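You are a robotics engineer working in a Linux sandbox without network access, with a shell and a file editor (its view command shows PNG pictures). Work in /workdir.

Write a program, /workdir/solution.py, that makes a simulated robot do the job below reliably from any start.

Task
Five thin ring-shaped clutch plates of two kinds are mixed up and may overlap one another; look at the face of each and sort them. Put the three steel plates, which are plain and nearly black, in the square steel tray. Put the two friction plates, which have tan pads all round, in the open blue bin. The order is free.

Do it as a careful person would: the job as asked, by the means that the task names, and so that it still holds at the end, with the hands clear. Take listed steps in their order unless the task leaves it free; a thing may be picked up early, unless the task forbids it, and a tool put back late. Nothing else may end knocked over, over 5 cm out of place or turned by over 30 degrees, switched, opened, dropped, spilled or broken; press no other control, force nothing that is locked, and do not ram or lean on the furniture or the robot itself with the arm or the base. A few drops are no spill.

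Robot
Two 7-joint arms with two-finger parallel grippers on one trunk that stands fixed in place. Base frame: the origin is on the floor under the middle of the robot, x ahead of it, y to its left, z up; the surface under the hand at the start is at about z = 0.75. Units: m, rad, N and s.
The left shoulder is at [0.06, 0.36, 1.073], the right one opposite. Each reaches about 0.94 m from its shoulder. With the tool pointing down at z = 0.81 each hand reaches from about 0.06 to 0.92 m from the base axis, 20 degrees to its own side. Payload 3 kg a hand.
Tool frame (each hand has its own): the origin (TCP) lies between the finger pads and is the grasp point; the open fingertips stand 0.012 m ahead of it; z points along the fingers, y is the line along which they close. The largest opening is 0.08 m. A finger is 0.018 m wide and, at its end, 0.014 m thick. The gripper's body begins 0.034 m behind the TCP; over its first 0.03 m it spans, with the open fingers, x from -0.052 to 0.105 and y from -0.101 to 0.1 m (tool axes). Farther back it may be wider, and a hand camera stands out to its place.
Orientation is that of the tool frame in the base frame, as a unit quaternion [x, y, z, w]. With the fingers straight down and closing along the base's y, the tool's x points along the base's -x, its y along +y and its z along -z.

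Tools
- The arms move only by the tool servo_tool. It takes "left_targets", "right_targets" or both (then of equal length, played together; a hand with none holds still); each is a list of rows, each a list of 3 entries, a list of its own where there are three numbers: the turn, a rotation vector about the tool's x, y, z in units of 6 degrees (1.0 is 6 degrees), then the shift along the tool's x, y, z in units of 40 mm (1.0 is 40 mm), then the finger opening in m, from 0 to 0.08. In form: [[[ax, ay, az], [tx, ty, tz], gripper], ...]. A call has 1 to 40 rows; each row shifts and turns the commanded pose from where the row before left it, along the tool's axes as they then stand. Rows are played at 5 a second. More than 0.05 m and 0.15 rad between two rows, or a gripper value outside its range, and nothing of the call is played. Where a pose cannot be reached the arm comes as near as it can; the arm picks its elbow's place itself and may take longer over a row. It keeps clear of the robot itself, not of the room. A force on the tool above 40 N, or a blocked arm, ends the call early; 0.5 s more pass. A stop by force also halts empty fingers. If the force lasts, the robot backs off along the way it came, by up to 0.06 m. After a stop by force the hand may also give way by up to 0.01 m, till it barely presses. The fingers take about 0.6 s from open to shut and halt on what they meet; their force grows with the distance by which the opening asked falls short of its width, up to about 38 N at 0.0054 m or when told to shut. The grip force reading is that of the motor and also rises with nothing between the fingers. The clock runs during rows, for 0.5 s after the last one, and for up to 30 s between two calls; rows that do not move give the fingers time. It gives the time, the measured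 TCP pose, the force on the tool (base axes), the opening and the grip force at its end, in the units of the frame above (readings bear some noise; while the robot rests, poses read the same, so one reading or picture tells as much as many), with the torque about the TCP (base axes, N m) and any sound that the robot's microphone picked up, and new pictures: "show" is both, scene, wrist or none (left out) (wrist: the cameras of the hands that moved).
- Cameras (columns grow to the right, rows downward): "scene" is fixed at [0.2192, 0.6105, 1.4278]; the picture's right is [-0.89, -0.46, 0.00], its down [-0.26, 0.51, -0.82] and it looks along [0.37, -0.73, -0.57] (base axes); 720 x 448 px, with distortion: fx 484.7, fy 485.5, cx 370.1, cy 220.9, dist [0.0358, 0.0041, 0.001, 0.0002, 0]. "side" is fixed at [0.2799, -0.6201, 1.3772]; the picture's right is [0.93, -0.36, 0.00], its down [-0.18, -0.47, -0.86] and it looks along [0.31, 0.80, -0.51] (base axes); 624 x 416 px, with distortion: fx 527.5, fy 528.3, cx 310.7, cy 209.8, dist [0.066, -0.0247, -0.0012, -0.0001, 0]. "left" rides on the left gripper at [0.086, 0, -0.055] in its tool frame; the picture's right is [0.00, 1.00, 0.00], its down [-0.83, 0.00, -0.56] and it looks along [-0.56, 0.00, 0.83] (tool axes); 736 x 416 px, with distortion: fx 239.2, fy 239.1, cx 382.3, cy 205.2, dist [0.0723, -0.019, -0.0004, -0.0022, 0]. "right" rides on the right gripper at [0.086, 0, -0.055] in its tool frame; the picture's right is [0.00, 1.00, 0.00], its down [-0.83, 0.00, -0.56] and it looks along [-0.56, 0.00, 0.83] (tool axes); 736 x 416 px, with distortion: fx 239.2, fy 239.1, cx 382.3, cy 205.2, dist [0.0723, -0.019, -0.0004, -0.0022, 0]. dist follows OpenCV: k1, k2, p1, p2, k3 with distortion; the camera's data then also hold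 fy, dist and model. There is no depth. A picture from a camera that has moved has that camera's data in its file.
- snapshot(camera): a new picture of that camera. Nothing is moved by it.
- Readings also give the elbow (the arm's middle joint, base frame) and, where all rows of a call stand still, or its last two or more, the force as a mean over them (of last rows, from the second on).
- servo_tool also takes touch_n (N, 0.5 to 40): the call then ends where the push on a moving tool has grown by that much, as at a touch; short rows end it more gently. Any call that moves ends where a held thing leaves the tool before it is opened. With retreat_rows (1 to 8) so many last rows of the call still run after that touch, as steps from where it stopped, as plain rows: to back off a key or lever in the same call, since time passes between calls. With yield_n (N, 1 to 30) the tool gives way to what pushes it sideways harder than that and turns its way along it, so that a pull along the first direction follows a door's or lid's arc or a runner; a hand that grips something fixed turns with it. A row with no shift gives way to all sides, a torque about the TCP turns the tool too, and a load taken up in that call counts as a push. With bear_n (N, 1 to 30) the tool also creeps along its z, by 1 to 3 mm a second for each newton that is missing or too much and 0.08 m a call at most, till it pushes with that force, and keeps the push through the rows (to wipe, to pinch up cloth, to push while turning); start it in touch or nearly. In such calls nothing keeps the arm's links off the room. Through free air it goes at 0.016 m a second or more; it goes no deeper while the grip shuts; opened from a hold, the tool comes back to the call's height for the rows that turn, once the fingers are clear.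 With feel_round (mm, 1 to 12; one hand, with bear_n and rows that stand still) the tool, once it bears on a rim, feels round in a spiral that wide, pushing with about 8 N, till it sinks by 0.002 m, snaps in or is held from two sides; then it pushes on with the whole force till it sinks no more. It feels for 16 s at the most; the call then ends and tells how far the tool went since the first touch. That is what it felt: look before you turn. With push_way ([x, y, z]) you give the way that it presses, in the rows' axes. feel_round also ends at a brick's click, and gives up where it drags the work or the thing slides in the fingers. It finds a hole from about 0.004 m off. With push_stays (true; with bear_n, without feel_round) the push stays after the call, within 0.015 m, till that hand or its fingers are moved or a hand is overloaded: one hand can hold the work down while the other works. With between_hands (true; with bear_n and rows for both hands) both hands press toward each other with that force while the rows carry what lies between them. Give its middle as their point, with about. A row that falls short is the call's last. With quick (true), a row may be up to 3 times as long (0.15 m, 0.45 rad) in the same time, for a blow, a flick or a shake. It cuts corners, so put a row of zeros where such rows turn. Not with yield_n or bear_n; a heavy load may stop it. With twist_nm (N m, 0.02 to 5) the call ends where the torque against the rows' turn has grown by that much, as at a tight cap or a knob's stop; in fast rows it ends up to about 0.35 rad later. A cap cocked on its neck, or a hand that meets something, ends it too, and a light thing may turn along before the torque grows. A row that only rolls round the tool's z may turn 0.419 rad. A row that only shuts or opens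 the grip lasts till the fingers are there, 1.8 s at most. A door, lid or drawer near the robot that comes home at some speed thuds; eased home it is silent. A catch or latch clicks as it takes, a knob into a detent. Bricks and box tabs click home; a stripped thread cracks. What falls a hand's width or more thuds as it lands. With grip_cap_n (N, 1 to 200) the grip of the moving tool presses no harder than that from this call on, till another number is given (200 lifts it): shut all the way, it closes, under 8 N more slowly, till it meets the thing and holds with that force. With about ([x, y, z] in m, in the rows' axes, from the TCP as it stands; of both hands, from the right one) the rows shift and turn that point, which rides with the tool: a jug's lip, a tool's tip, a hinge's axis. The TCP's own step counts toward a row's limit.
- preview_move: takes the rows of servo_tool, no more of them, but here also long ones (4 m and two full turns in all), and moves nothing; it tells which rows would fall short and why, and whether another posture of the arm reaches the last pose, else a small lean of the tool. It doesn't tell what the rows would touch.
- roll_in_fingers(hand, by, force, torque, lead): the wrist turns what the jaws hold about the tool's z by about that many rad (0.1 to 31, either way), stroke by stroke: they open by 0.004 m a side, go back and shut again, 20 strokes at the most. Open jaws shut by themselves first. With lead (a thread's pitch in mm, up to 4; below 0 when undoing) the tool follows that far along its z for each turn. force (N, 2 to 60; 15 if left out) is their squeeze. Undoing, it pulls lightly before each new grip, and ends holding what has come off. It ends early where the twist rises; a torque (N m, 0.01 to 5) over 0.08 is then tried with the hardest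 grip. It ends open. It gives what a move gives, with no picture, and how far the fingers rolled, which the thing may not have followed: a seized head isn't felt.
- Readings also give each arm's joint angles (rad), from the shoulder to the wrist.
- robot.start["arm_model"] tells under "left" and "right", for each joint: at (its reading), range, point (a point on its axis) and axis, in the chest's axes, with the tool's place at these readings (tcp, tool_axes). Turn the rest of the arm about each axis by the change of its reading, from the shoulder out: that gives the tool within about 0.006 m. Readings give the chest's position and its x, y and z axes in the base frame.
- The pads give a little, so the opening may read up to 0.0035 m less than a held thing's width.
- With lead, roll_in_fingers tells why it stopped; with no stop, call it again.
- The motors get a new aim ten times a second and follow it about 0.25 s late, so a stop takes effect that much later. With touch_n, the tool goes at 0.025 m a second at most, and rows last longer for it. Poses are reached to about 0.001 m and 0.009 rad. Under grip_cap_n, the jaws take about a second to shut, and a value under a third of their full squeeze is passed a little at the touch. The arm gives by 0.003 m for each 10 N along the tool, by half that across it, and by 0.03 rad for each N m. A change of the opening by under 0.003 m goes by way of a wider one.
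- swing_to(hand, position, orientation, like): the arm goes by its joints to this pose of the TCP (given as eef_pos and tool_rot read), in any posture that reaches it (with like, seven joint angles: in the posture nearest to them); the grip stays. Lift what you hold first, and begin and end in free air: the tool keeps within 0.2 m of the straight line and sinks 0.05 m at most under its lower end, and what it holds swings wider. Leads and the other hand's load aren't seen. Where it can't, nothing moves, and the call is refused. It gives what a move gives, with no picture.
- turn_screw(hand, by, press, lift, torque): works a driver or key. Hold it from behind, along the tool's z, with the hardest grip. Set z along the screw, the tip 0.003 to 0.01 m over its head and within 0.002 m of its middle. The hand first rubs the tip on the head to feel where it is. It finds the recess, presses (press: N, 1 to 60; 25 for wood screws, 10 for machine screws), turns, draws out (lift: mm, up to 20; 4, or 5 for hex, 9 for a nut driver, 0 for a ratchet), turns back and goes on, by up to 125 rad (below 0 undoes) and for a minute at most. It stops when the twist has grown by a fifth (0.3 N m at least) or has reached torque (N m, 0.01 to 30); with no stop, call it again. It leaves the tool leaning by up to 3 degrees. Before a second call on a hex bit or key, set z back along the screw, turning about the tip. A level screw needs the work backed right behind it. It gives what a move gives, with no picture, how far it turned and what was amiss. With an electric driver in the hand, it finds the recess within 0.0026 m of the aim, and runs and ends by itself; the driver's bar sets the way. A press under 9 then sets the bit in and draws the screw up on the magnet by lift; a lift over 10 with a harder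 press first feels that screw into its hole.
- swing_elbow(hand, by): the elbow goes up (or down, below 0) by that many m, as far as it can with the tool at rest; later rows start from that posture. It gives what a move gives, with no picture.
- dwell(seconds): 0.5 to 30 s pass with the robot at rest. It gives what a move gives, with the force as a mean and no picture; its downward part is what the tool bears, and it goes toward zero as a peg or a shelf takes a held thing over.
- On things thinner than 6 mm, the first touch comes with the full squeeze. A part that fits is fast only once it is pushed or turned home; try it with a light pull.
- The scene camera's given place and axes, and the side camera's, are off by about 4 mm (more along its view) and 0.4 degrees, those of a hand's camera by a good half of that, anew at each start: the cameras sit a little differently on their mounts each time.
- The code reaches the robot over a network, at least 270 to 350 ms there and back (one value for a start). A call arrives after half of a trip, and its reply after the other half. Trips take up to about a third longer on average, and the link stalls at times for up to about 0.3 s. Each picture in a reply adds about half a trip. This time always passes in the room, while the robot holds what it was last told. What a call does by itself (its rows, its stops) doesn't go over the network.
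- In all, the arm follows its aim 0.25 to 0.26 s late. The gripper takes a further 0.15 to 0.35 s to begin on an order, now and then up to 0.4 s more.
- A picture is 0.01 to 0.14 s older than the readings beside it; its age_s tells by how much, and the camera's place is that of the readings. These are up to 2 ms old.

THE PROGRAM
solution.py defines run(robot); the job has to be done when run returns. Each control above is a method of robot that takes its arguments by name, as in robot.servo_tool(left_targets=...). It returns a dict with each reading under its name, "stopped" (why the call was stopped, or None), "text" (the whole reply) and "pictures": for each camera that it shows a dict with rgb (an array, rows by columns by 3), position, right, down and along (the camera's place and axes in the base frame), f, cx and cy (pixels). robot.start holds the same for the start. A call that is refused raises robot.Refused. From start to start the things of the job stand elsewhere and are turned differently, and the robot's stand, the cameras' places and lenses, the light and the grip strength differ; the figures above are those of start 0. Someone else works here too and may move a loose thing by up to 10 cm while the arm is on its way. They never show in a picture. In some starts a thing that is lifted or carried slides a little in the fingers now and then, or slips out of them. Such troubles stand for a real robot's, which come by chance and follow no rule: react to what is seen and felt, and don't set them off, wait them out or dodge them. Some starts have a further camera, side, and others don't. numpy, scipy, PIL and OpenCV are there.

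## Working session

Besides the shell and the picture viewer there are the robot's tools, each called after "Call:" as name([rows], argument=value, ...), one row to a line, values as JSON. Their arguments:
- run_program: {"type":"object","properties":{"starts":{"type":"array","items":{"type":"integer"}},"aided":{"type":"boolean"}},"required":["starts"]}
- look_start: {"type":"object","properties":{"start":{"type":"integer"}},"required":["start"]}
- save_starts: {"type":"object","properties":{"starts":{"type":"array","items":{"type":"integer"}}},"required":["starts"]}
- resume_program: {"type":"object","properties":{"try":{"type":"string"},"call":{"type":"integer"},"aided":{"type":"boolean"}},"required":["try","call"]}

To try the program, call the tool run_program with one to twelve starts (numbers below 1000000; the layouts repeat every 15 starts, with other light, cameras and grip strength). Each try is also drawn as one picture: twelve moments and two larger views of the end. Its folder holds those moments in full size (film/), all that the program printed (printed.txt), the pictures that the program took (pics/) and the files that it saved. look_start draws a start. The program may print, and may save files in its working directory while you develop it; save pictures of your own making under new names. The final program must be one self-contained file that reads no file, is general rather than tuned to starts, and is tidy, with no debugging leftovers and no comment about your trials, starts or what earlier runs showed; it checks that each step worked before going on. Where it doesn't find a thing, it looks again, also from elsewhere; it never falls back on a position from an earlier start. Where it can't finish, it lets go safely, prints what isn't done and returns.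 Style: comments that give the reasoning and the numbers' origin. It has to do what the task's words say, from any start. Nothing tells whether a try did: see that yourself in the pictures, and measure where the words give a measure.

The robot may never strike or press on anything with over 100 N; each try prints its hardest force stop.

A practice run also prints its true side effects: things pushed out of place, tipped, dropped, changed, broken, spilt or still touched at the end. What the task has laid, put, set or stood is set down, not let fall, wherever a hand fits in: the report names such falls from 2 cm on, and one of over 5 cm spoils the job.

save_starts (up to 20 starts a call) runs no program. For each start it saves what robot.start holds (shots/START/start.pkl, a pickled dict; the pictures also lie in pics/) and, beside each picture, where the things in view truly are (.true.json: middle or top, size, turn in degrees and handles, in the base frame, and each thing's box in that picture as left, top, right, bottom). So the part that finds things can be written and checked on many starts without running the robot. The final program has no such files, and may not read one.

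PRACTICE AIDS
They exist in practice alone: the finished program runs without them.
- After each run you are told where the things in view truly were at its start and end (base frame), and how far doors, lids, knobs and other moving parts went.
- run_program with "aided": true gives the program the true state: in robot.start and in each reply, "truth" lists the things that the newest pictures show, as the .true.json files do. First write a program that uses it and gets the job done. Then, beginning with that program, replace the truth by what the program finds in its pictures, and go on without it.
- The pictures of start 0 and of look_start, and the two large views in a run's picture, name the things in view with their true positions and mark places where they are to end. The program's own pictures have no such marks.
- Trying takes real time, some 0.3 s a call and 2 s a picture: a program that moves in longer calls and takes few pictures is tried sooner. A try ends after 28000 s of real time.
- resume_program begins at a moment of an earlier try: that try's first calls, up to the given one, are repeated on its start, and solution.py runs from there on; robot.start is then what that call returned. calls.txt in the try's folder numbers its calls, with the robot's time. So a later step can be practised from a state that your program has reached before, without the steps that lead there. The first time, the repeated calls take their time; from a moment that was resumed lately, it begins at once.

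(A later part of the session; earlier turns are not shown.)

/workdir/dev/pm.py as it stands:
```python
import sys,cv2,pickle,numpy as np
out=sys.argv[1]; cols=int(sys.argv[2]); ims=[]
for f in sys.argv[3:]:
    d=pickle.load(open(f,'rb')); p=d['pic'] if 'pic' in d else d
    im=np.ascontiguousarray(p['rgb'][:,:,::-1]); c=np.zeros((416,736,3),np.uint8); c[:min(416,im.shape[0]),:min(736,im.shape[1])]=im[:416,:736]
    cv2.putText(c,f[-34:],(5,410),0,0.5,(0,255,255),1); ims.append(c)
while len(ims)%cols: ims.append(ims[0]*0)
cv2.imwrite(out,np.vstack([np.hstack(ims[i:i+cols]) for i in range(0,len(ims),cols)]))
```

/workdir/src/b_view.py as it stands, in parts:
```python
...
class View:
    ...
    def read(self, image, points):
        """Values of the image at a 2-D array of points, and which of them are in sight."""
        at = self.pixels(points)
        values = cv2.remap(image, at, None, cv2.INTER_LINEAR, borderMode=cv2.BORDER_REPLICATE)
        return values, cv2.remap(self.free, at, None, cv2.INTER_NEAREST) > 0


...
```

Call:
run_program(starts=[16,17,18,19,20,21,23,24,25,26,27,28])

```text
start 16: the program ran to its end; ended at 290 s after 133 calls; force stops 0; side effects: none; picture: runs/015_start16/film.png
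truly, at the start (base frame, m): steel clutch plate middle [0.499, -0.16, 0.754], turned -90.0 degrees; steel soaking tray middle [0.687, 0.078, 0.77], turned -180.0 degrees; worn friction plate middle [0.499, -0.11, 0.754], turned -90.0 degrees; parts bin middle [0.665, -0.181, 0.812], turned 0.0 degrees; steel clutch plate middle [0.499, -0.06, 0.754], turned -90.0 degrees; worn friction plate middle [0.499, -0.01, 0.753], turned -90.0 degrees; steel clutch plate middle [0.499, 0.04, 0.751], turned -90.0 degrees; wire brush middle [0.515, -0.47, 0.77], turned 88.0 degrees; blue plastic scraper middle [0.624, -0.444, 0.761], turned 85.0 degrees; low round stool middle [0.815, 0.353, 0.833], turned -90.0 degrees
truly, at the end (base frame, m): steel clutch plate middle [0.698, 0.089, 0.755], turned -45.0 degrees; steel soaking tray middle [0.688, 0.077, 0.77], turned -180.0 degrees; worn friction plate middle [0.663, -0.203, 0.755], turned -78.0 degrees; parts bin middle [0.665, -0.181, 0.812], turned 0.0 degrees; steel clutch plate middle [0.678, 0.087, 0.757], turned -136.0 degrees; worn friction plate middle [0.667, -0.218, 0.758], turned -86.0 degrees; steel clutch plate middle [0.676, 0.065, 0.759], turned -135.0 degrees; low round stool middle [0.815, 0.353, 0.833], turned -90.0 degrees; wire brush middle [0.515, -0.47, 0.77], turned 88.0 degrees
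The steel plates are in the tray.
The friction plates are in the bin.

start 17: the program ran to its end; ended at 303 s after 141 calls; force stops 0; side effects: none; picture: runs/015_start17/film.png
truly, at the start (base frame, m): steel clutch plate middle [0.499, -0.11, 0.754], turned -90.0 degrees; steel soaking tray middle [0.72, 0.167, 0.77], turned -97.0 degrees; worn friction plate middle [0.499, -0.06, 0.754], turned -90.0 degrees; parts bin middle [0.665, -0.131, 0.812], turned 0.0 degrees; steel clutch plate middle [0.499, -0.01, 0.754], turned -90.0 degrees; worn friction plate middle [0.499, 0.04, 0.753], turned -90.0 degrees; steel clutch plate middle [0.499, 0.09, 0.751], turned -90.0 degrees; wire brush middle [0.515, -0.42, 0.77], turned 88.0 degrees; blue plastic scraper middle [0.624, -0.394, 0.761], turned 85.0 degrees
truly, at the end (base frame, m): steel clutch plate middle [0.712, 0.182, 0.755], turned -45.0 degrees; steel soaking tray middle [0.721, 0.166, 0.77], turned -97.0 degrees; worn friction plate middle [0.663, -0.162, 0.755], turned -77.0 degrees; parts bin middle [0.665, -0.131, 0.812], turned 0.0 degrees; steel clutch plate middle [0.709, 0.157, 0.757], turned -150.0 degrees; worn friction plate middle [0.662, -0.162, 0.758], turned -76.0 degrees; steel clutch plate middle [0.733, 0.154, 0.759], turned -60.0 degrees; wire brush middle [0.515, -0.42, 0.77], turned 88.0 degrees; blue plastic scraper middle [0.624, -0.394, 0.761], turned 85.0 degrees; low round stool middle [0.816, 0.403, 0.833], turned -90.0 degrees
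The steel plates are in the tray.
The friction plates are in the bin.

start 18: the program ran to its end; ended at 294 s after 132 calls; force stops 0; side effects: none; picture: runs/015_start18/film.png
truly, at the start (base frame, m): steel clutch plate middle [0.549, -0.06, 0.754], turned -90.0 degrees; steel soaking tray middle [0.618, 0.316, 0.77], turned 140.0 degrees; worn friction plate middle [0.549, -0.01, 0.754], turned -90.0 degrees; parts bin middle [0.715, -0.081, 0.812], turned 0.0 degrees; steel clutch plate middle [0.549, 0.04, 0.754], turned -90.0 degrees; worn friction plate middle [0.549, 0.09, 0.753], turned -90.0 degrees; steel clutch plate middle [0.549, 0.14, 0.751], turned -90.0 degrees; wire brush middle [0.565, -0.37, 0.77], turned 88.0 degrees; blue plastic scraper middle [0.674, -0.344, 0.761], turned 85.0 degrees
truly, at the end (base frame, m): steel clutch plate middle [0.616, 0.329, 0.755], turned -76.0 degrees; steel soaking tray middle [0.618, 0.315, 0.77], turned 140.0 degrees; worn friction plate middle [0.713, -0.109, 0.755], turned -76.0 degrees; parts bin middle [0.715, -0.081, 0.812], turned 0.0 degrees; steel clutch plate middle [0.602, 0.314, 0.757], turned -89.0 degrees; worn friction plate middle [0.716, -0.124, 0.758], turned -78.0 degrees; steel clutch plate middle [0.622, 0.299, 0.759], turned -104.0 degrees; wire brush middle [0.565, -0.37, 0.77], turned 88.0 degrees; blue plastic scraper middle [0.674, -0.344, 0.761], turned 85.0 degrees
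The steel plates are in the tray.
The friction plates are in the bin.

start 19: the program ran to its end; ended at 298 s after 137 calls; force stops 0; side effects: none; picture: runs/015_start19/film.png
truly, at the start (base frame, m): steel clutch plate middle [0.499, -0.06, 0.754], turned -90.0 degrees; steel soaking tray middle [0.716, 0.198, 0.77], turned 19.0 degrees; worn friction plate middle [0.499, -0.01, 0.754], turned -90.0 degrees; parts bin middle [0.665, -0.081, 0.812], turned 0.0 degrees; steel clutch plate middle [0.499, 0.04, 0.754], turned -90.0 degrees; worn friction plate middle [0.499, 0.09, 0.753], turned -90.0 degrees; steel clutch plate middle [0.499, 0.14, 0.751], turned -90.0 degrees; wire brush middle [0.515, -0.37, 0.77], turned 88.0 degrees; blue plastic scraper middle [0.624, -0.344, 0.761], turned 85.0 degrees
truly, at the end (base frame, m): steel clutch plate middle [0.726, 0.217, 0.755], turned -30.0 degrees; steel soaking tray middle [0.716, 0.198, 0.77], turned 19.0 degrees; worn friction plate middle [0.663, -0.111, 0.755], turned -78.0 degrees; parts bin middle [0.665, -0.081, 0.812], turned 0.0 degrees; steel clutch plate middle [0.705, 0.212, 0.757], turned -119.0 degrees; worn friction plate middle [0.662, -0.106, 0.758], turned -77.0 degrees; steel clutch plate middle [0.71, 0.189, 0.759], turned -120.0 degrees; wire brush middle [0.515, -0.37, 0.77], turned 88.0 degrees; blue plastic scraper middle [0.624, -0.344, 0.761], turned 85.0 degrees
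The steel plates are in the tray.
The friction plates are in the bin.

start 20: the program ran to its end; ended at 287 s after 132 calls; force stops 0; side effects: none; picture: runs/015_start20/film.png
truly, at the start (base frame, m): steel clutch plate middle [0.499, -0.06, 0.754], turned -90.0 degrees; steel soaking tray middle [0.574, 0.3, 0.77], turned 14.0 degrees; worn friction plate middle [0.499, -0.01, 0.754], turned -90.0 degrees; parts bin middle [0.665, -0.081, 0.812], turned 0.0 degrees; steel clutch plate middle [0.499, 0.04, 0.754], turned -90.0 degrees; worn friction plate middle [0.499, 0.09, 0.753], turned -90.0 degrees; steel clutch plate middle [0.499, 0.14, 0.751], turned -90.0 degrees; wire brush middle [0.515, -0.37, 0.77], turned 88.0 degrees; low round stool middle [0.816, 0.453, 0.833], turned -90.0 degrees
truly, at the end (base frame, m): steel clutch plate middle [0.582, 0.313, 0.755], turned -120.0 degrees; steel soaking tray middle [0.574, 0.3, 0.77], turned 14.0 degrees; worn friction plate middle [0.661, -0.108, 0.755], turned -77.0 degrees; parts bin middle [0.665, -0.081, 0.812], turned 0.0 degrees; steel clutch plate middle [0.56, 0.306, 0.757], turned -30.0 degrees; worn friction plate middle [0.664, -0.122, 0.758], turned -76.0 degrees; steel clutch plate middle [0.566, 0.286, 0.759], turned -150.0 degrees; wire brush middle [0.515, -0.37, 0.77], turned 88.0 degrees; blue plastic scraper middle [0.624, -0.344, 0.761], turned 85.0 degrees
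The steel plates are in the tray.
The friction plates are in the bin.

start 21: the program ran to its end; ended at 300 s after 134 calls; force stops 0; side effects: none; picture: runs/015_start21/film.png
truly, at the start (base frame, m): steel clutch plate middle [0.599, -0.06, 0.754], turned -90.0 degrees; steel soaking tray middle [0.761, 0.223, 0.77], turned 96.0 degrees; worn friction plate middle [0.599, -0.01, 0.754], turned -90.0 degrees; parts bin middle [0.765, -0.081, 0.812], turned 0.0 degrees; steel clutch plate middle [0.599, 0.04, 0.754], turned -90.0 degrees; worn friction plate middle [0.599, 0.09, 0.753], turned -90.0 degrees; steel clutch plate middle [0.599, 0.14, 0.751], turned -90.0 degrees; wire brush middle [0.615, -0.37, 0.77], turned 88.0 degrees; blue plastic scraper middle [0.724, -0.344, 0.761], turned 85.0 degrees
truly, at the end (base frame, m): steel clutch plate middle [0.77, 0.236, 0.755], turned -46.0 degrees; steel soaking tray middle [0.761, 0.223, 0.77], turned 96.0 degrees; worn friction plate middle [0.778, -0.126, 0.755], turned -124.0 degrees; parts bin middle [0.765, -0.081, 0.812], turned 0.0 degrees; steel clutch plate middle [0.747, 0.236, 0.757], turned -31.0 degrees; worn friction plate middle [0.762, -0.127, 0.758], turned -61.0 degrees; steel clutch plate middle [0.75, 0.214, 0.759], turned -134.0 degrees; wire brush middle [0.615, -0.37, 0.77], turned 88.0 degrees; blue plastic scraper middle [0.724, -0.344, 0.761], turned 85.0 degrees
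The steel plates are in the tray.
The friction plates are in the bin.

start 23: the program ran to its end; ended at 286 s after 133 calls; force stops 0; side effects: none; picture: runs/015_start23/film.png
truly, at the start (base frame, m): steel clutch plate middle [0.499, -0.06, 0.754], turned -90.0 degrees; steel soaking tray middle [0.554, 0.335, 0.77], turned 69.0 degrees; worn friction plate middle [0.499, -0.01, 0.754], turned -90.0 degrees; parts bin middle [0.665, -0.081, 0.812], turned 0.0 degrees; steel clutch plate middle [0.499, 0.04, 0.754], turned -90.0 degrees; worn friction plate middle [0.499, 0.09, 0.753], turned -90.0 degrees; steel clutch plate middle [0.499, 0.14, 0.751], turned -90.0 degrees; wire brush middle [0.515, -0.37, 0.77], turned 88.0 degrees; blue plastic scraper middle [0.624, -0.344, 0.761], turned 85.0 degrees; oil spinner cup middle [0.835, -0.056, 0.76], turned -90.0 degrees; used clutch spring middle [0.838, -0.007, 0.762], turned -123.0 degrees; clutch lifter plate middle [0.882, -0.034, 0.774], turned -112.0 degrees
truly, at the end (base frame, m): steel clutch plate middle [0.55, 0.348, 0.755], turned -61.0 degrees; steel soaking tray middle [0.555, 0.334, 0.77], turned 69.0 degrees; worn friction plate middle [0.663, -0.11, 0.755], turned -79.0 degrees; parts bin middle [0.665, -0.081, 0.812], turned 0.0 degrees; steel clutch plate middle [0.542, 0.325, 0.757], turned -60.0 degrees; worn friction plate middle [0.667, -0.125, 0.758], turned -87.0 degrees; steel clutch plate middle [0.564, 0.318, 0.759], turned -151.0 degrees; wire brush middle [0.515, -0.37, 0.77], turned 88.0 degrees; blue plastic scraper middle [0.624, -0.344, 0.761], turned 85.0 degrees
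The steel plates are in the tray.
The friction plates are in the bin.

start 24: the program ran to its end; ended at 287 s after 135 calls; force stops 0; side effects: none; picture: runs/015_start24/film.png
truly, at the start (base frame, m): steel clutch plate middle [0.499, -0.11, 0.754], turned -90.0 degrees; steel soaking tray middle [0.693, 0.181, 0.77], turned 96.0 degrees; worn friction plate middle [0.499, -0.06, 0.754], turned -90.0 degrees; parts bin middle [0.665, -0.131, 0.812], turned 0.0 degrees; steel clutch plate middle [0.499, -0.01, 0.754], turned -90.0 degrees; worn friction plate middle [0.499, 0.04, 0.753], turned -90.0 degrees; steel clutch plate middle [0.499, 0.09, 0.751], turned -90.0 degrees; wire brush middle [0.515, -0.42, 0.77], turned 88.0 degrees; blue plastic scraper middle [0.624, -0.394, 0.761], turned 85.0 degrees; oil spinner cup middle [0.835, -0.106, 0.76], turned -90.0 degrees; used clutch spring middle [0.838, -0.057, 0.762], turned -123.0 degrees
truly, at the end (base frame, m): steel clutch plate middle [0.699, 0.192, 0.755], turned -46.0 degrees; steel soaking tray middle [0.694, 0.18, 0.77], turned 96.0 degrees; worn friction plate middle [0.668, -0.174, 0.755], turned -136.0 degrees; parts bin middle [0.665, -0.131, 0.812], turned 0.0 degrees; steel clutch plate middle [0.678, 0.192, 0.757], turned -30.0 degrees; worn friction plate middle [0.66, -0.16, 0.758], turned -76.0 degrees; steel clutch plate middle [0.68, 0.168, 0.759], turned -135.0 degrees; wire brush middle [0.515, -0.42, 0.77], turned 88.0 degrees; blue plastic scraper middle [0.624, -0.394, 0.761], turned 85.0 degrees; low round stool middle [0.816, 0.403, 0.833], turned -90.0 degrees
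The steel plates are in the tray.
The friction plates are in the bin.

start 25: the program ran to its end; ended at 285 s after 137 calls; force stops 0; side effects: none; picture: runs/015_start25/film.png
truly, at the start (base frame, m): steel clutch plate middle [0.549, -0.16, 0.754], turned -90.0 degrees; steel soaking tray middle [0.622, 0.233, 0.77], turned 42.0 degrees; worn friction plate middle [0.549, -0.11, 0.754], turned -90.0 degrees; parts bin middle [0.715, -0.181, 0.812], turned 0.0 degrees; steel clutch plate middle [0.549, -0.06, 0.754], turned -90.0 degrees; worn friction plate middle [0.549, -0.01, 0.753], turned -90.0 degrees; steel clutch plate middle [0.549, 0.04, 0.751], turned -90.0 degrees
truly, at the end (base frame, m): steel clutch plate middle [0.624, 0.247, 0.755], turned -90.0 degrees; steel soaking tray middle [0.622, 0.233, 0.77], turned 42.0 degrees; worn friction plate middle [0.711, -0.209, 0.755], turned -77.0 degrees; parts bin middle [0.715, -0.181, 0.812], turned 0.0 degrees; steel clutch plate middle [0.605, 0.232, 0.757], turned -89.0 degrees; worn friction plate middle [0.716, -0.223, 0.758], turned -74.0 degrees; steel clutch plate middle [0.622, 0.214, 0.759], turned -90.0 degrees; wire brush middle [0.565, -0.47, 0.77], turned 88.0 degrees
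The steel plates are in the tray.
The friction plates are in the bin.

start 26: the program ran to its end; ended at 286 s after 131 calls; force stops 0; side effects: none; picture: runs/015_start26/film.png
truly, at the start (base frame, m): steel clutch plate middle [0.499, -0.16, 0.754], turned -90.0 degrees; steel soaking tray middle [0.715, 0.1, 0.77], turned -169.0 degrees; worn friction plate middle [0.499, -0.11, 0.754], turned -90.0 degrees; parts bin middle [0.665, -0.181, 0.812], turned 0.0 degrees; steel clutch plate middle [0.499, -0.06, 0.754], turned -90.0 degrees; worn friction plate middle [0.499, -0.01, 0.753], turned -90.0 degrees; steel clutch plate middle [0.499, 0.04, 0.751], turned -90.0 degrees; low round stool middle [0.815, 0.353, 0.833], turned -90.0 degrees; wire brush middle [0.515, -0.47, 0.77], turned 88.0 degrees; blue plastic scraper middle [0.624, -0.444, 0.761], turned 85.0 degrees; small nut middle [0.854, 0.193, 0.752], turned -80.0 degrees
truly, at the end (base frame, m): steel clutch plate middle [0.722, 0.114, 0.755], turned -121.0 degrees; steel soaking tray middle [0.715, 0.1, 0.77], turned -169.0 degrees; worn friction plate middle [0.662, -0.211, 0.755], turned -79.0 degrees; parts bin middle [0.665, -0.181, 0.812], turned 0.0 degrees; steel clutch plate middle [0.704, 0.11, 0.757], turned -30.0 degrees; worn friction plate middle [0.664, -0.209, 0.758], turned -83.0 degrees; steel clutch plate middle [0.708, 0.089, 0.759], turned -135.0 degrees; low round stool middle [0.815, 0.353, 0.833], turned -90.0 degrees; wire brush middle [0.515, -0.47, 0.77], turned 88.0 degrees
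The steel plates are in the tray.
The friction plates are in the bin.

start 27: the program ran to its end; ended at 285 s after 131 calls; force stops 0; side effects: none; picture: runs/015_start27/film.png
truly, at the start (base frame, m): steel clutch plate middle [0.549, -0.11, 0.754], turned -90.0 degrees; steel soaking tray middle [0.723, 0.154, 0.77], turned 174.0 degrees; worn friction plate middle [0.549, -0.06, 0.754], turned -90.0 degrees; parts bin middle [0.715, -0.131, 0.812], turned 0.0 degrees; steel clutch plate middle [0.549, -0.01, 0.754], turned -90.0 degrees; worn friction plate middle [0.549, 0.04, 0.753], turned -90.0 degrees; steel clutch plate middle [0.549, 0.09, 0.751], turned -90.0 degrees; wire brush middle [0.565, -0.42, 0.77], turned 88.0 degrees; blue plastic scraper middle [0.674, -0.394, 0.761], turned 85.0 degrees
truly, at the end (base frame, m): steel clutch plate middle [0.709, 0.163, 0.755], turned -45.0 degrees; steel soaking tray middle [0.723, 0.154, 0.77], turned 174.0 degrees; worn friction plate middle [0.71, -0.158, 0.755], turned -76.0 degrees; parts bin middle [0.715, -0.131, 0.812], turned 0.0 degrees; steel clutch plate middle [0.707, 0.142, 0.757], turned -150.0 degrees; worn friction plate middle [0.714, -0.172, 0.758], turned -74.0 degrees; steel clutch plate middle [0.73, 0.14, 0.759], turned -135.0 degrees; wire brush middle [0.565, -0.42, 0.77], turned 88.0 degrees; blue plastic scraper middle [0.674, -0.394, 0.761], turned 85.0 degrees
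The steel plates are in the tray.
The friction plates are in the bin.

start 28: the program ran to its end; ended at 302 s after 134 calls; force stops 0; side effects: none; picture: runs/015_start28/film.png
truly, at the start (base frame, m): steel clutch plate middle [0.549, -0.11, 0.754], turned -90.0 degrees; steel soaking tray middle [0.744, 0.183, 0.77], turned -168.0 degrees; worn friction plate middle [0.549, -0.06, 0.754], turned -90.0 degrees; parts bin middle [0.715, -0.131, 0.812], turned 0.0 degrees; steel clutch plate middle [0.549, -0.01, 0.754], turned -90.0 degrees; worn friction plate middle [0.549, 0.04, 0.753], turned -90.0 degrees; steel clutch plate middle [0.549, 0.09, 0.751], turned -90.0 degrees; wire brush middle [0.565, -0.42, 0.77], turned 88.0 degrees; blue plastic scraper middle [0.674, -0.394, 0.761], turned 85.0 degrees
truly, at the end (base frame, m): steel clutch plate middle [0.751, 0.193, 0.755], turned -120.0 degrees; steel soaking tray middle [0.745, 0.185, 0.77], turned -168.0 degrees; worn friction plate middle [0.712, -0.161, 0.755], turned -73.0 degrees; parts bin middle [0.715, -0.131, 0.812], turned 0.0 degrees; steel clutch plate middle [0.73, 0.193, 0.757], turned -29.0 degrees; worn friction plate middle [0.715, -0.176, 0.758], turned -75.0 degrees; steel clutch plate middle [0.737, 0.171, 0.759], turned -120.0 degrees; wire brush middle [0.565, -0.42, 0.77], turned 88.0 degrees; blue plastic scraper middle [0.674, -0.394, 0.761], turned 85.0 degrees
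The steel plates are in the tray.
The friction plates are in the bin.
```

```bash
cd /workdir && cat > dev/stats.py <<'E'
import sys,re,numpy as np
for run in sys.argv[1:]:
    L=open(run+'/log.txt').read().split('\n'); tag=None; S={}
    out=[]
    for i,l in enumerate(L):
        if l.startswith('LOOK'): tag=l.split()[2]
        elif 'find_tray' in l or 'fit_bin' in l:
            m=re.search(r', ([\d.]+)\)$',l); S.setdefault((l.split()[0][-3:],tag[:7]),[]).append(float(m.group(1)) if m else 0)
        elif 'find_plates' in l and tag=='countinside':
            S.setdefault(('in',''),[]).append(max([float(x) for x in re.findall(r'\)([\d.]+)',l)]+[0]))
        elif ' feel_down ' in l:
            z=float(re.search(r'([\d.]+)\s*\] w',l).group(1)); out.append(f"{z*1000-750:.1f}{'' if 'changed by' in l else '!' if 'left the' in l else '~'}")
        elif ' set_grip r' in l and ' w 0.02' in l:
            out.append('F'+l.split('F ')[1].split(']')[0].split(',')[2].strip())
        elif 'stopped' in l: out.append('STOP:'+l[:150])
    print(run[-7:],' '.join(f'{a}/{b}:{min(v):.2f}' for (a,b),v in S.items())); print('     ',' '.join(out))
E
python3 dev/stats.py runs/014_* runs/015_*
```

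```text
start15 ray/survey:0.79 bin/survey:0.91 bin/pick:0.93 ray/layintr:0.50 in/:0.70 bin/layinbi:0.79
      12.4 16.6 12.4 79.6 F-0.2 12.5 18.0 12.5 82.0 F0.4 12.4 20.2
start22 ray/survey:0.54 bin/survey:0.95 bin/pick:0.93 ray/layintr:0.56 in/:0.62 bin/layinbi:0.78
      12.4 16.2 12.8 72.6 F2.7 12.4 18.1 12.2 73.0 F2.6 12.4 20.4
start16 ray/survey:0.68 bin/survey:0.88 bin/pick:0.89 ray/layintr:0.51 in/:0.67 bin/layinbi:0.78
      12.2 16.1 12.2 76.1 12.4 18.3 12.3 75.5~ 12.5 20.4
start17 ray/survey:0.64 bin/survey:0.95 bin/pick:0.95 ray/layintr:0.47 in/:0.69 bin/layinbi:0.80
      12.4 16.4 12.3 80.4 F0.5 12.6 18.5 12.3 84.0 F-0.2 12.1 20.2
start18 ray/survey:0.88 bin/survey:0.92 bin/pick:0.91 ray/layintr:0.44 in/:0.69 bin/layinbi:0.77
      12.5 16.5 12.6 79.1 12.4 18.1 12.5 82.9 12.4 20.1
start19 ray/survey:0.80 bin/survey:0.94 bin/pick:0.94 ray/layintr:0.64 in/:0.69 bin/layinbi:0.79
      12.5 16.1 12.3 80.2 F-0.4 12.8 18.1 12.2 83.7 F0.2 12.4 20.0
start20 ray/survey:0.83 bin/survey:0.92 bin/pick:0.90 ray/layintr:0.62 in/:0.68 bin/layinbi:0.78
      12.1 16.3 12.4 79.3 12.4 18.5 12.3 82.0 12.4 20.7
start21 ray/survey:0.75 bin/survey:0.92 bin/pick:0.86 ray/layintr:0.52 in/:0.65 bin/layinbi:0.76
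      12.3 16.3 12.5 76.4! 12.4 18.2 12.5 74.6! F0.9 12.4 20.2
start23 ray/survey:0.81 bin/survey:0.90 bin/pick:0.92 ray/layintr:0.44 in/:0.72 bin/layinbi:0.79
      12.5 16.4 12.4 79.3 F0.4 12.4 18.1 12.3 82.7 F-0.1 12.4 20.3
start24 ray/survey:0.75 bin/survey:0.92 bin/pick:0.91 ray/layintr:0.43 in/:0.69 bin/layinbi:0.79
      12.4 16.4 12.3 75.6! F0.9 12.4 18.5 12.6 81.1 F-0.2 12.3 20.0
start25 ray/survey:0.89 bin/survey:0.90 bin/pick:0.89 ray/layintr:0.45 in/:0.72 bin/layinbi:0.76
      12.4 16.2 12.5 80.2 F0.2 12.4 18.3 12.5 82.7 F-0.9 12.5 20.5
start26 ray/survey:0.80 bin/survey:0.90 bin/pick:0.90 ray/layintr:0.59 in/:0.59 bin/layinbi:0.77
      12.3 16.3 12.4 79.8 F0.1 12.3 18.0 12.6 84.8 12.2 20.2
start27 ray/survey:0.69 bin/survey:0.93 bin/pick:0.90 ray/layintr:0.47 in/:0.63 bin/layinbi:0.77
      12.4 17.2 12.3 78.2 F-0.8 12.4 18.2 12.5 81.8 F-0.4 12.5 20.0
start28 ray/survey:0.75 bin/survey:0.90 bin/pick:0.85 ray/layintr:0.60 in/:0.66 bin/layinbi:0.76
      12.5 16.4 12.3 80.1 F-0.2 12.3 18.1 12.5 83.2 F-0.1 12.4 20.1
```

```bash
cd /workdir && for s in 21 24; do echo == $s; grep -nE "lay_in_bin|feel_down r|set_grip r|rise r|countinside" -A0 runs/015_start$s/log.txt | cut -c1-150 | head -16; done; d=runs/015_start21; e=runs/015_start24; python3 dev/pm.py /tmp/a.png 2 $d/v10* $d/v11* $e/v10* $e/v11*
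```

```text
== 21
40:LOOK 5 countinside
--
66:87.5 feel_down r 20 [ 0.5997 -0.0589  0.7625] w 0.0264 f 0.1 F [0.2, 0.0, -0.3] stopped in row 15 (right hand): the force on the tool changed by as
67:88.9 set_grip r 1 [ 0.5997 -0.059   0.7624] w 0.0104 f 39.3 F [0.0, 0.3, 0.6] 
--
69:93.4 lay_in_bin r 8 [ 0.5999 -0.0583  0.9192] w 0.0103 f 39.3 F [-0.1, -0.1, -0.9] 
70:96.3 lay_in_bin r 10 [ 0.7598 -0.1417  0.9196] w 0.0103 f 39.1 F [-0.3, -1.0, -0.3] 
--
73:99.7 lay_in_bin r 9 [ 0.7679 -0.1326  0.9408] w 0.0103 f 38.8 F [0.7, -0.4, -0.7] 
74:100.8 lay_in_bin r 1 [ 0.7685 -0.1351  0.9399] w 0.0103 f 38.7 F [-0.9, -0.3, -1.2] 
75:105.3 lay_in_bin r 18 [ 0.7684 -0.1351  0.8502] w 0.0091 f 39.1 F [0.9, -0.3, -0.9] 
76:111.6 feel_down r 25 [ 0.7683 -0.1337  0.8264] w 0.0 f 29.4 F [0.4, 0.4, 1.1] stopped in row 25 (right hand): the held thing left the tool; the com
77:113.2 set_grip r 1 [ 0.7683 -0.1338  0.8264] w 0.0198 f 0.0 F [-0.4, 0.4, 0.4] 
78:115.9 rise r 9 [ 0.7674 -0.1341  0.9889] w 0.0198 f 0.0 F [0.6, -0.2, -0.3] 
79:118.6 lay_in_bin r 9 [ 0.7605 -0.14    0.9213] w 0.0198 f 0.1 F [0.0, -0.9, -0.1] 
80:LOOK 11 countinside
== 24
40:LOOK 5 countinside
--
66:84.1 feel_down r 19 [ 0.4994 -0.1069  0.7623] w 0.0259 f 0.0 F [-0.7, 0.6, 0.4] stopped in row 14 (right hand): the force on the tool changed by as
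67:85.5 set_grip r 1 [ 0.4994 -0.1069  0.7623] w 0.0104 f 39.0 F [0.0, -0.4, -1.1] 
--
69:89.7 lay_in_bin r 8 [ 0.4994 -0.1066  0.9197] w 0.0091 f 38.7 F [-0.5, 0.0, -0.8] 
70:92.6 lay_in_bin r 10 [ 0.6588 -0.1919  0.9203] w 0.0091 f 39.2 F [1.3, 0.4, -0.1] 
--
73:95.9 lay_in_bin r 9 [ 0.6676 -0.1849  0.9394] w 0.0091 f 38.7 F [1.2, 0.2, -0.2] 
74:100.3 lay_in_bin r 18 [ 0.668  -0.1845  0.8519] w 0.0091 f 39.2 F [-0.1, -0.4, 0.4] 
75:106.8 feel_down r 27 [ 0.6668 -0.1834  0.8256] w 0.0001 f 29.9 F [0.1, 0.4, 0.7] stopped in row 27 (right hand): the held thing left the tool; the 
76:108.3 set_grip r 1 [ 0.6668 -0.1834  0.8255] w 0.0202 f 0.1 F [0.7, -0.1, 0.9] 
77:110.9 rise r 9 [ 0.6658 -0.1828  0.9905] w 0.0202 f 0.1 F [-0.3, -0.3, 0.4] 
78:113.5 lay_in_bin r 9 [ 0.6606 -0.1914  0.9203] w 0.0202 f 0.1 F [0.2, -0.3, 0.0] 
79:LOOK 11 countinside
--
```

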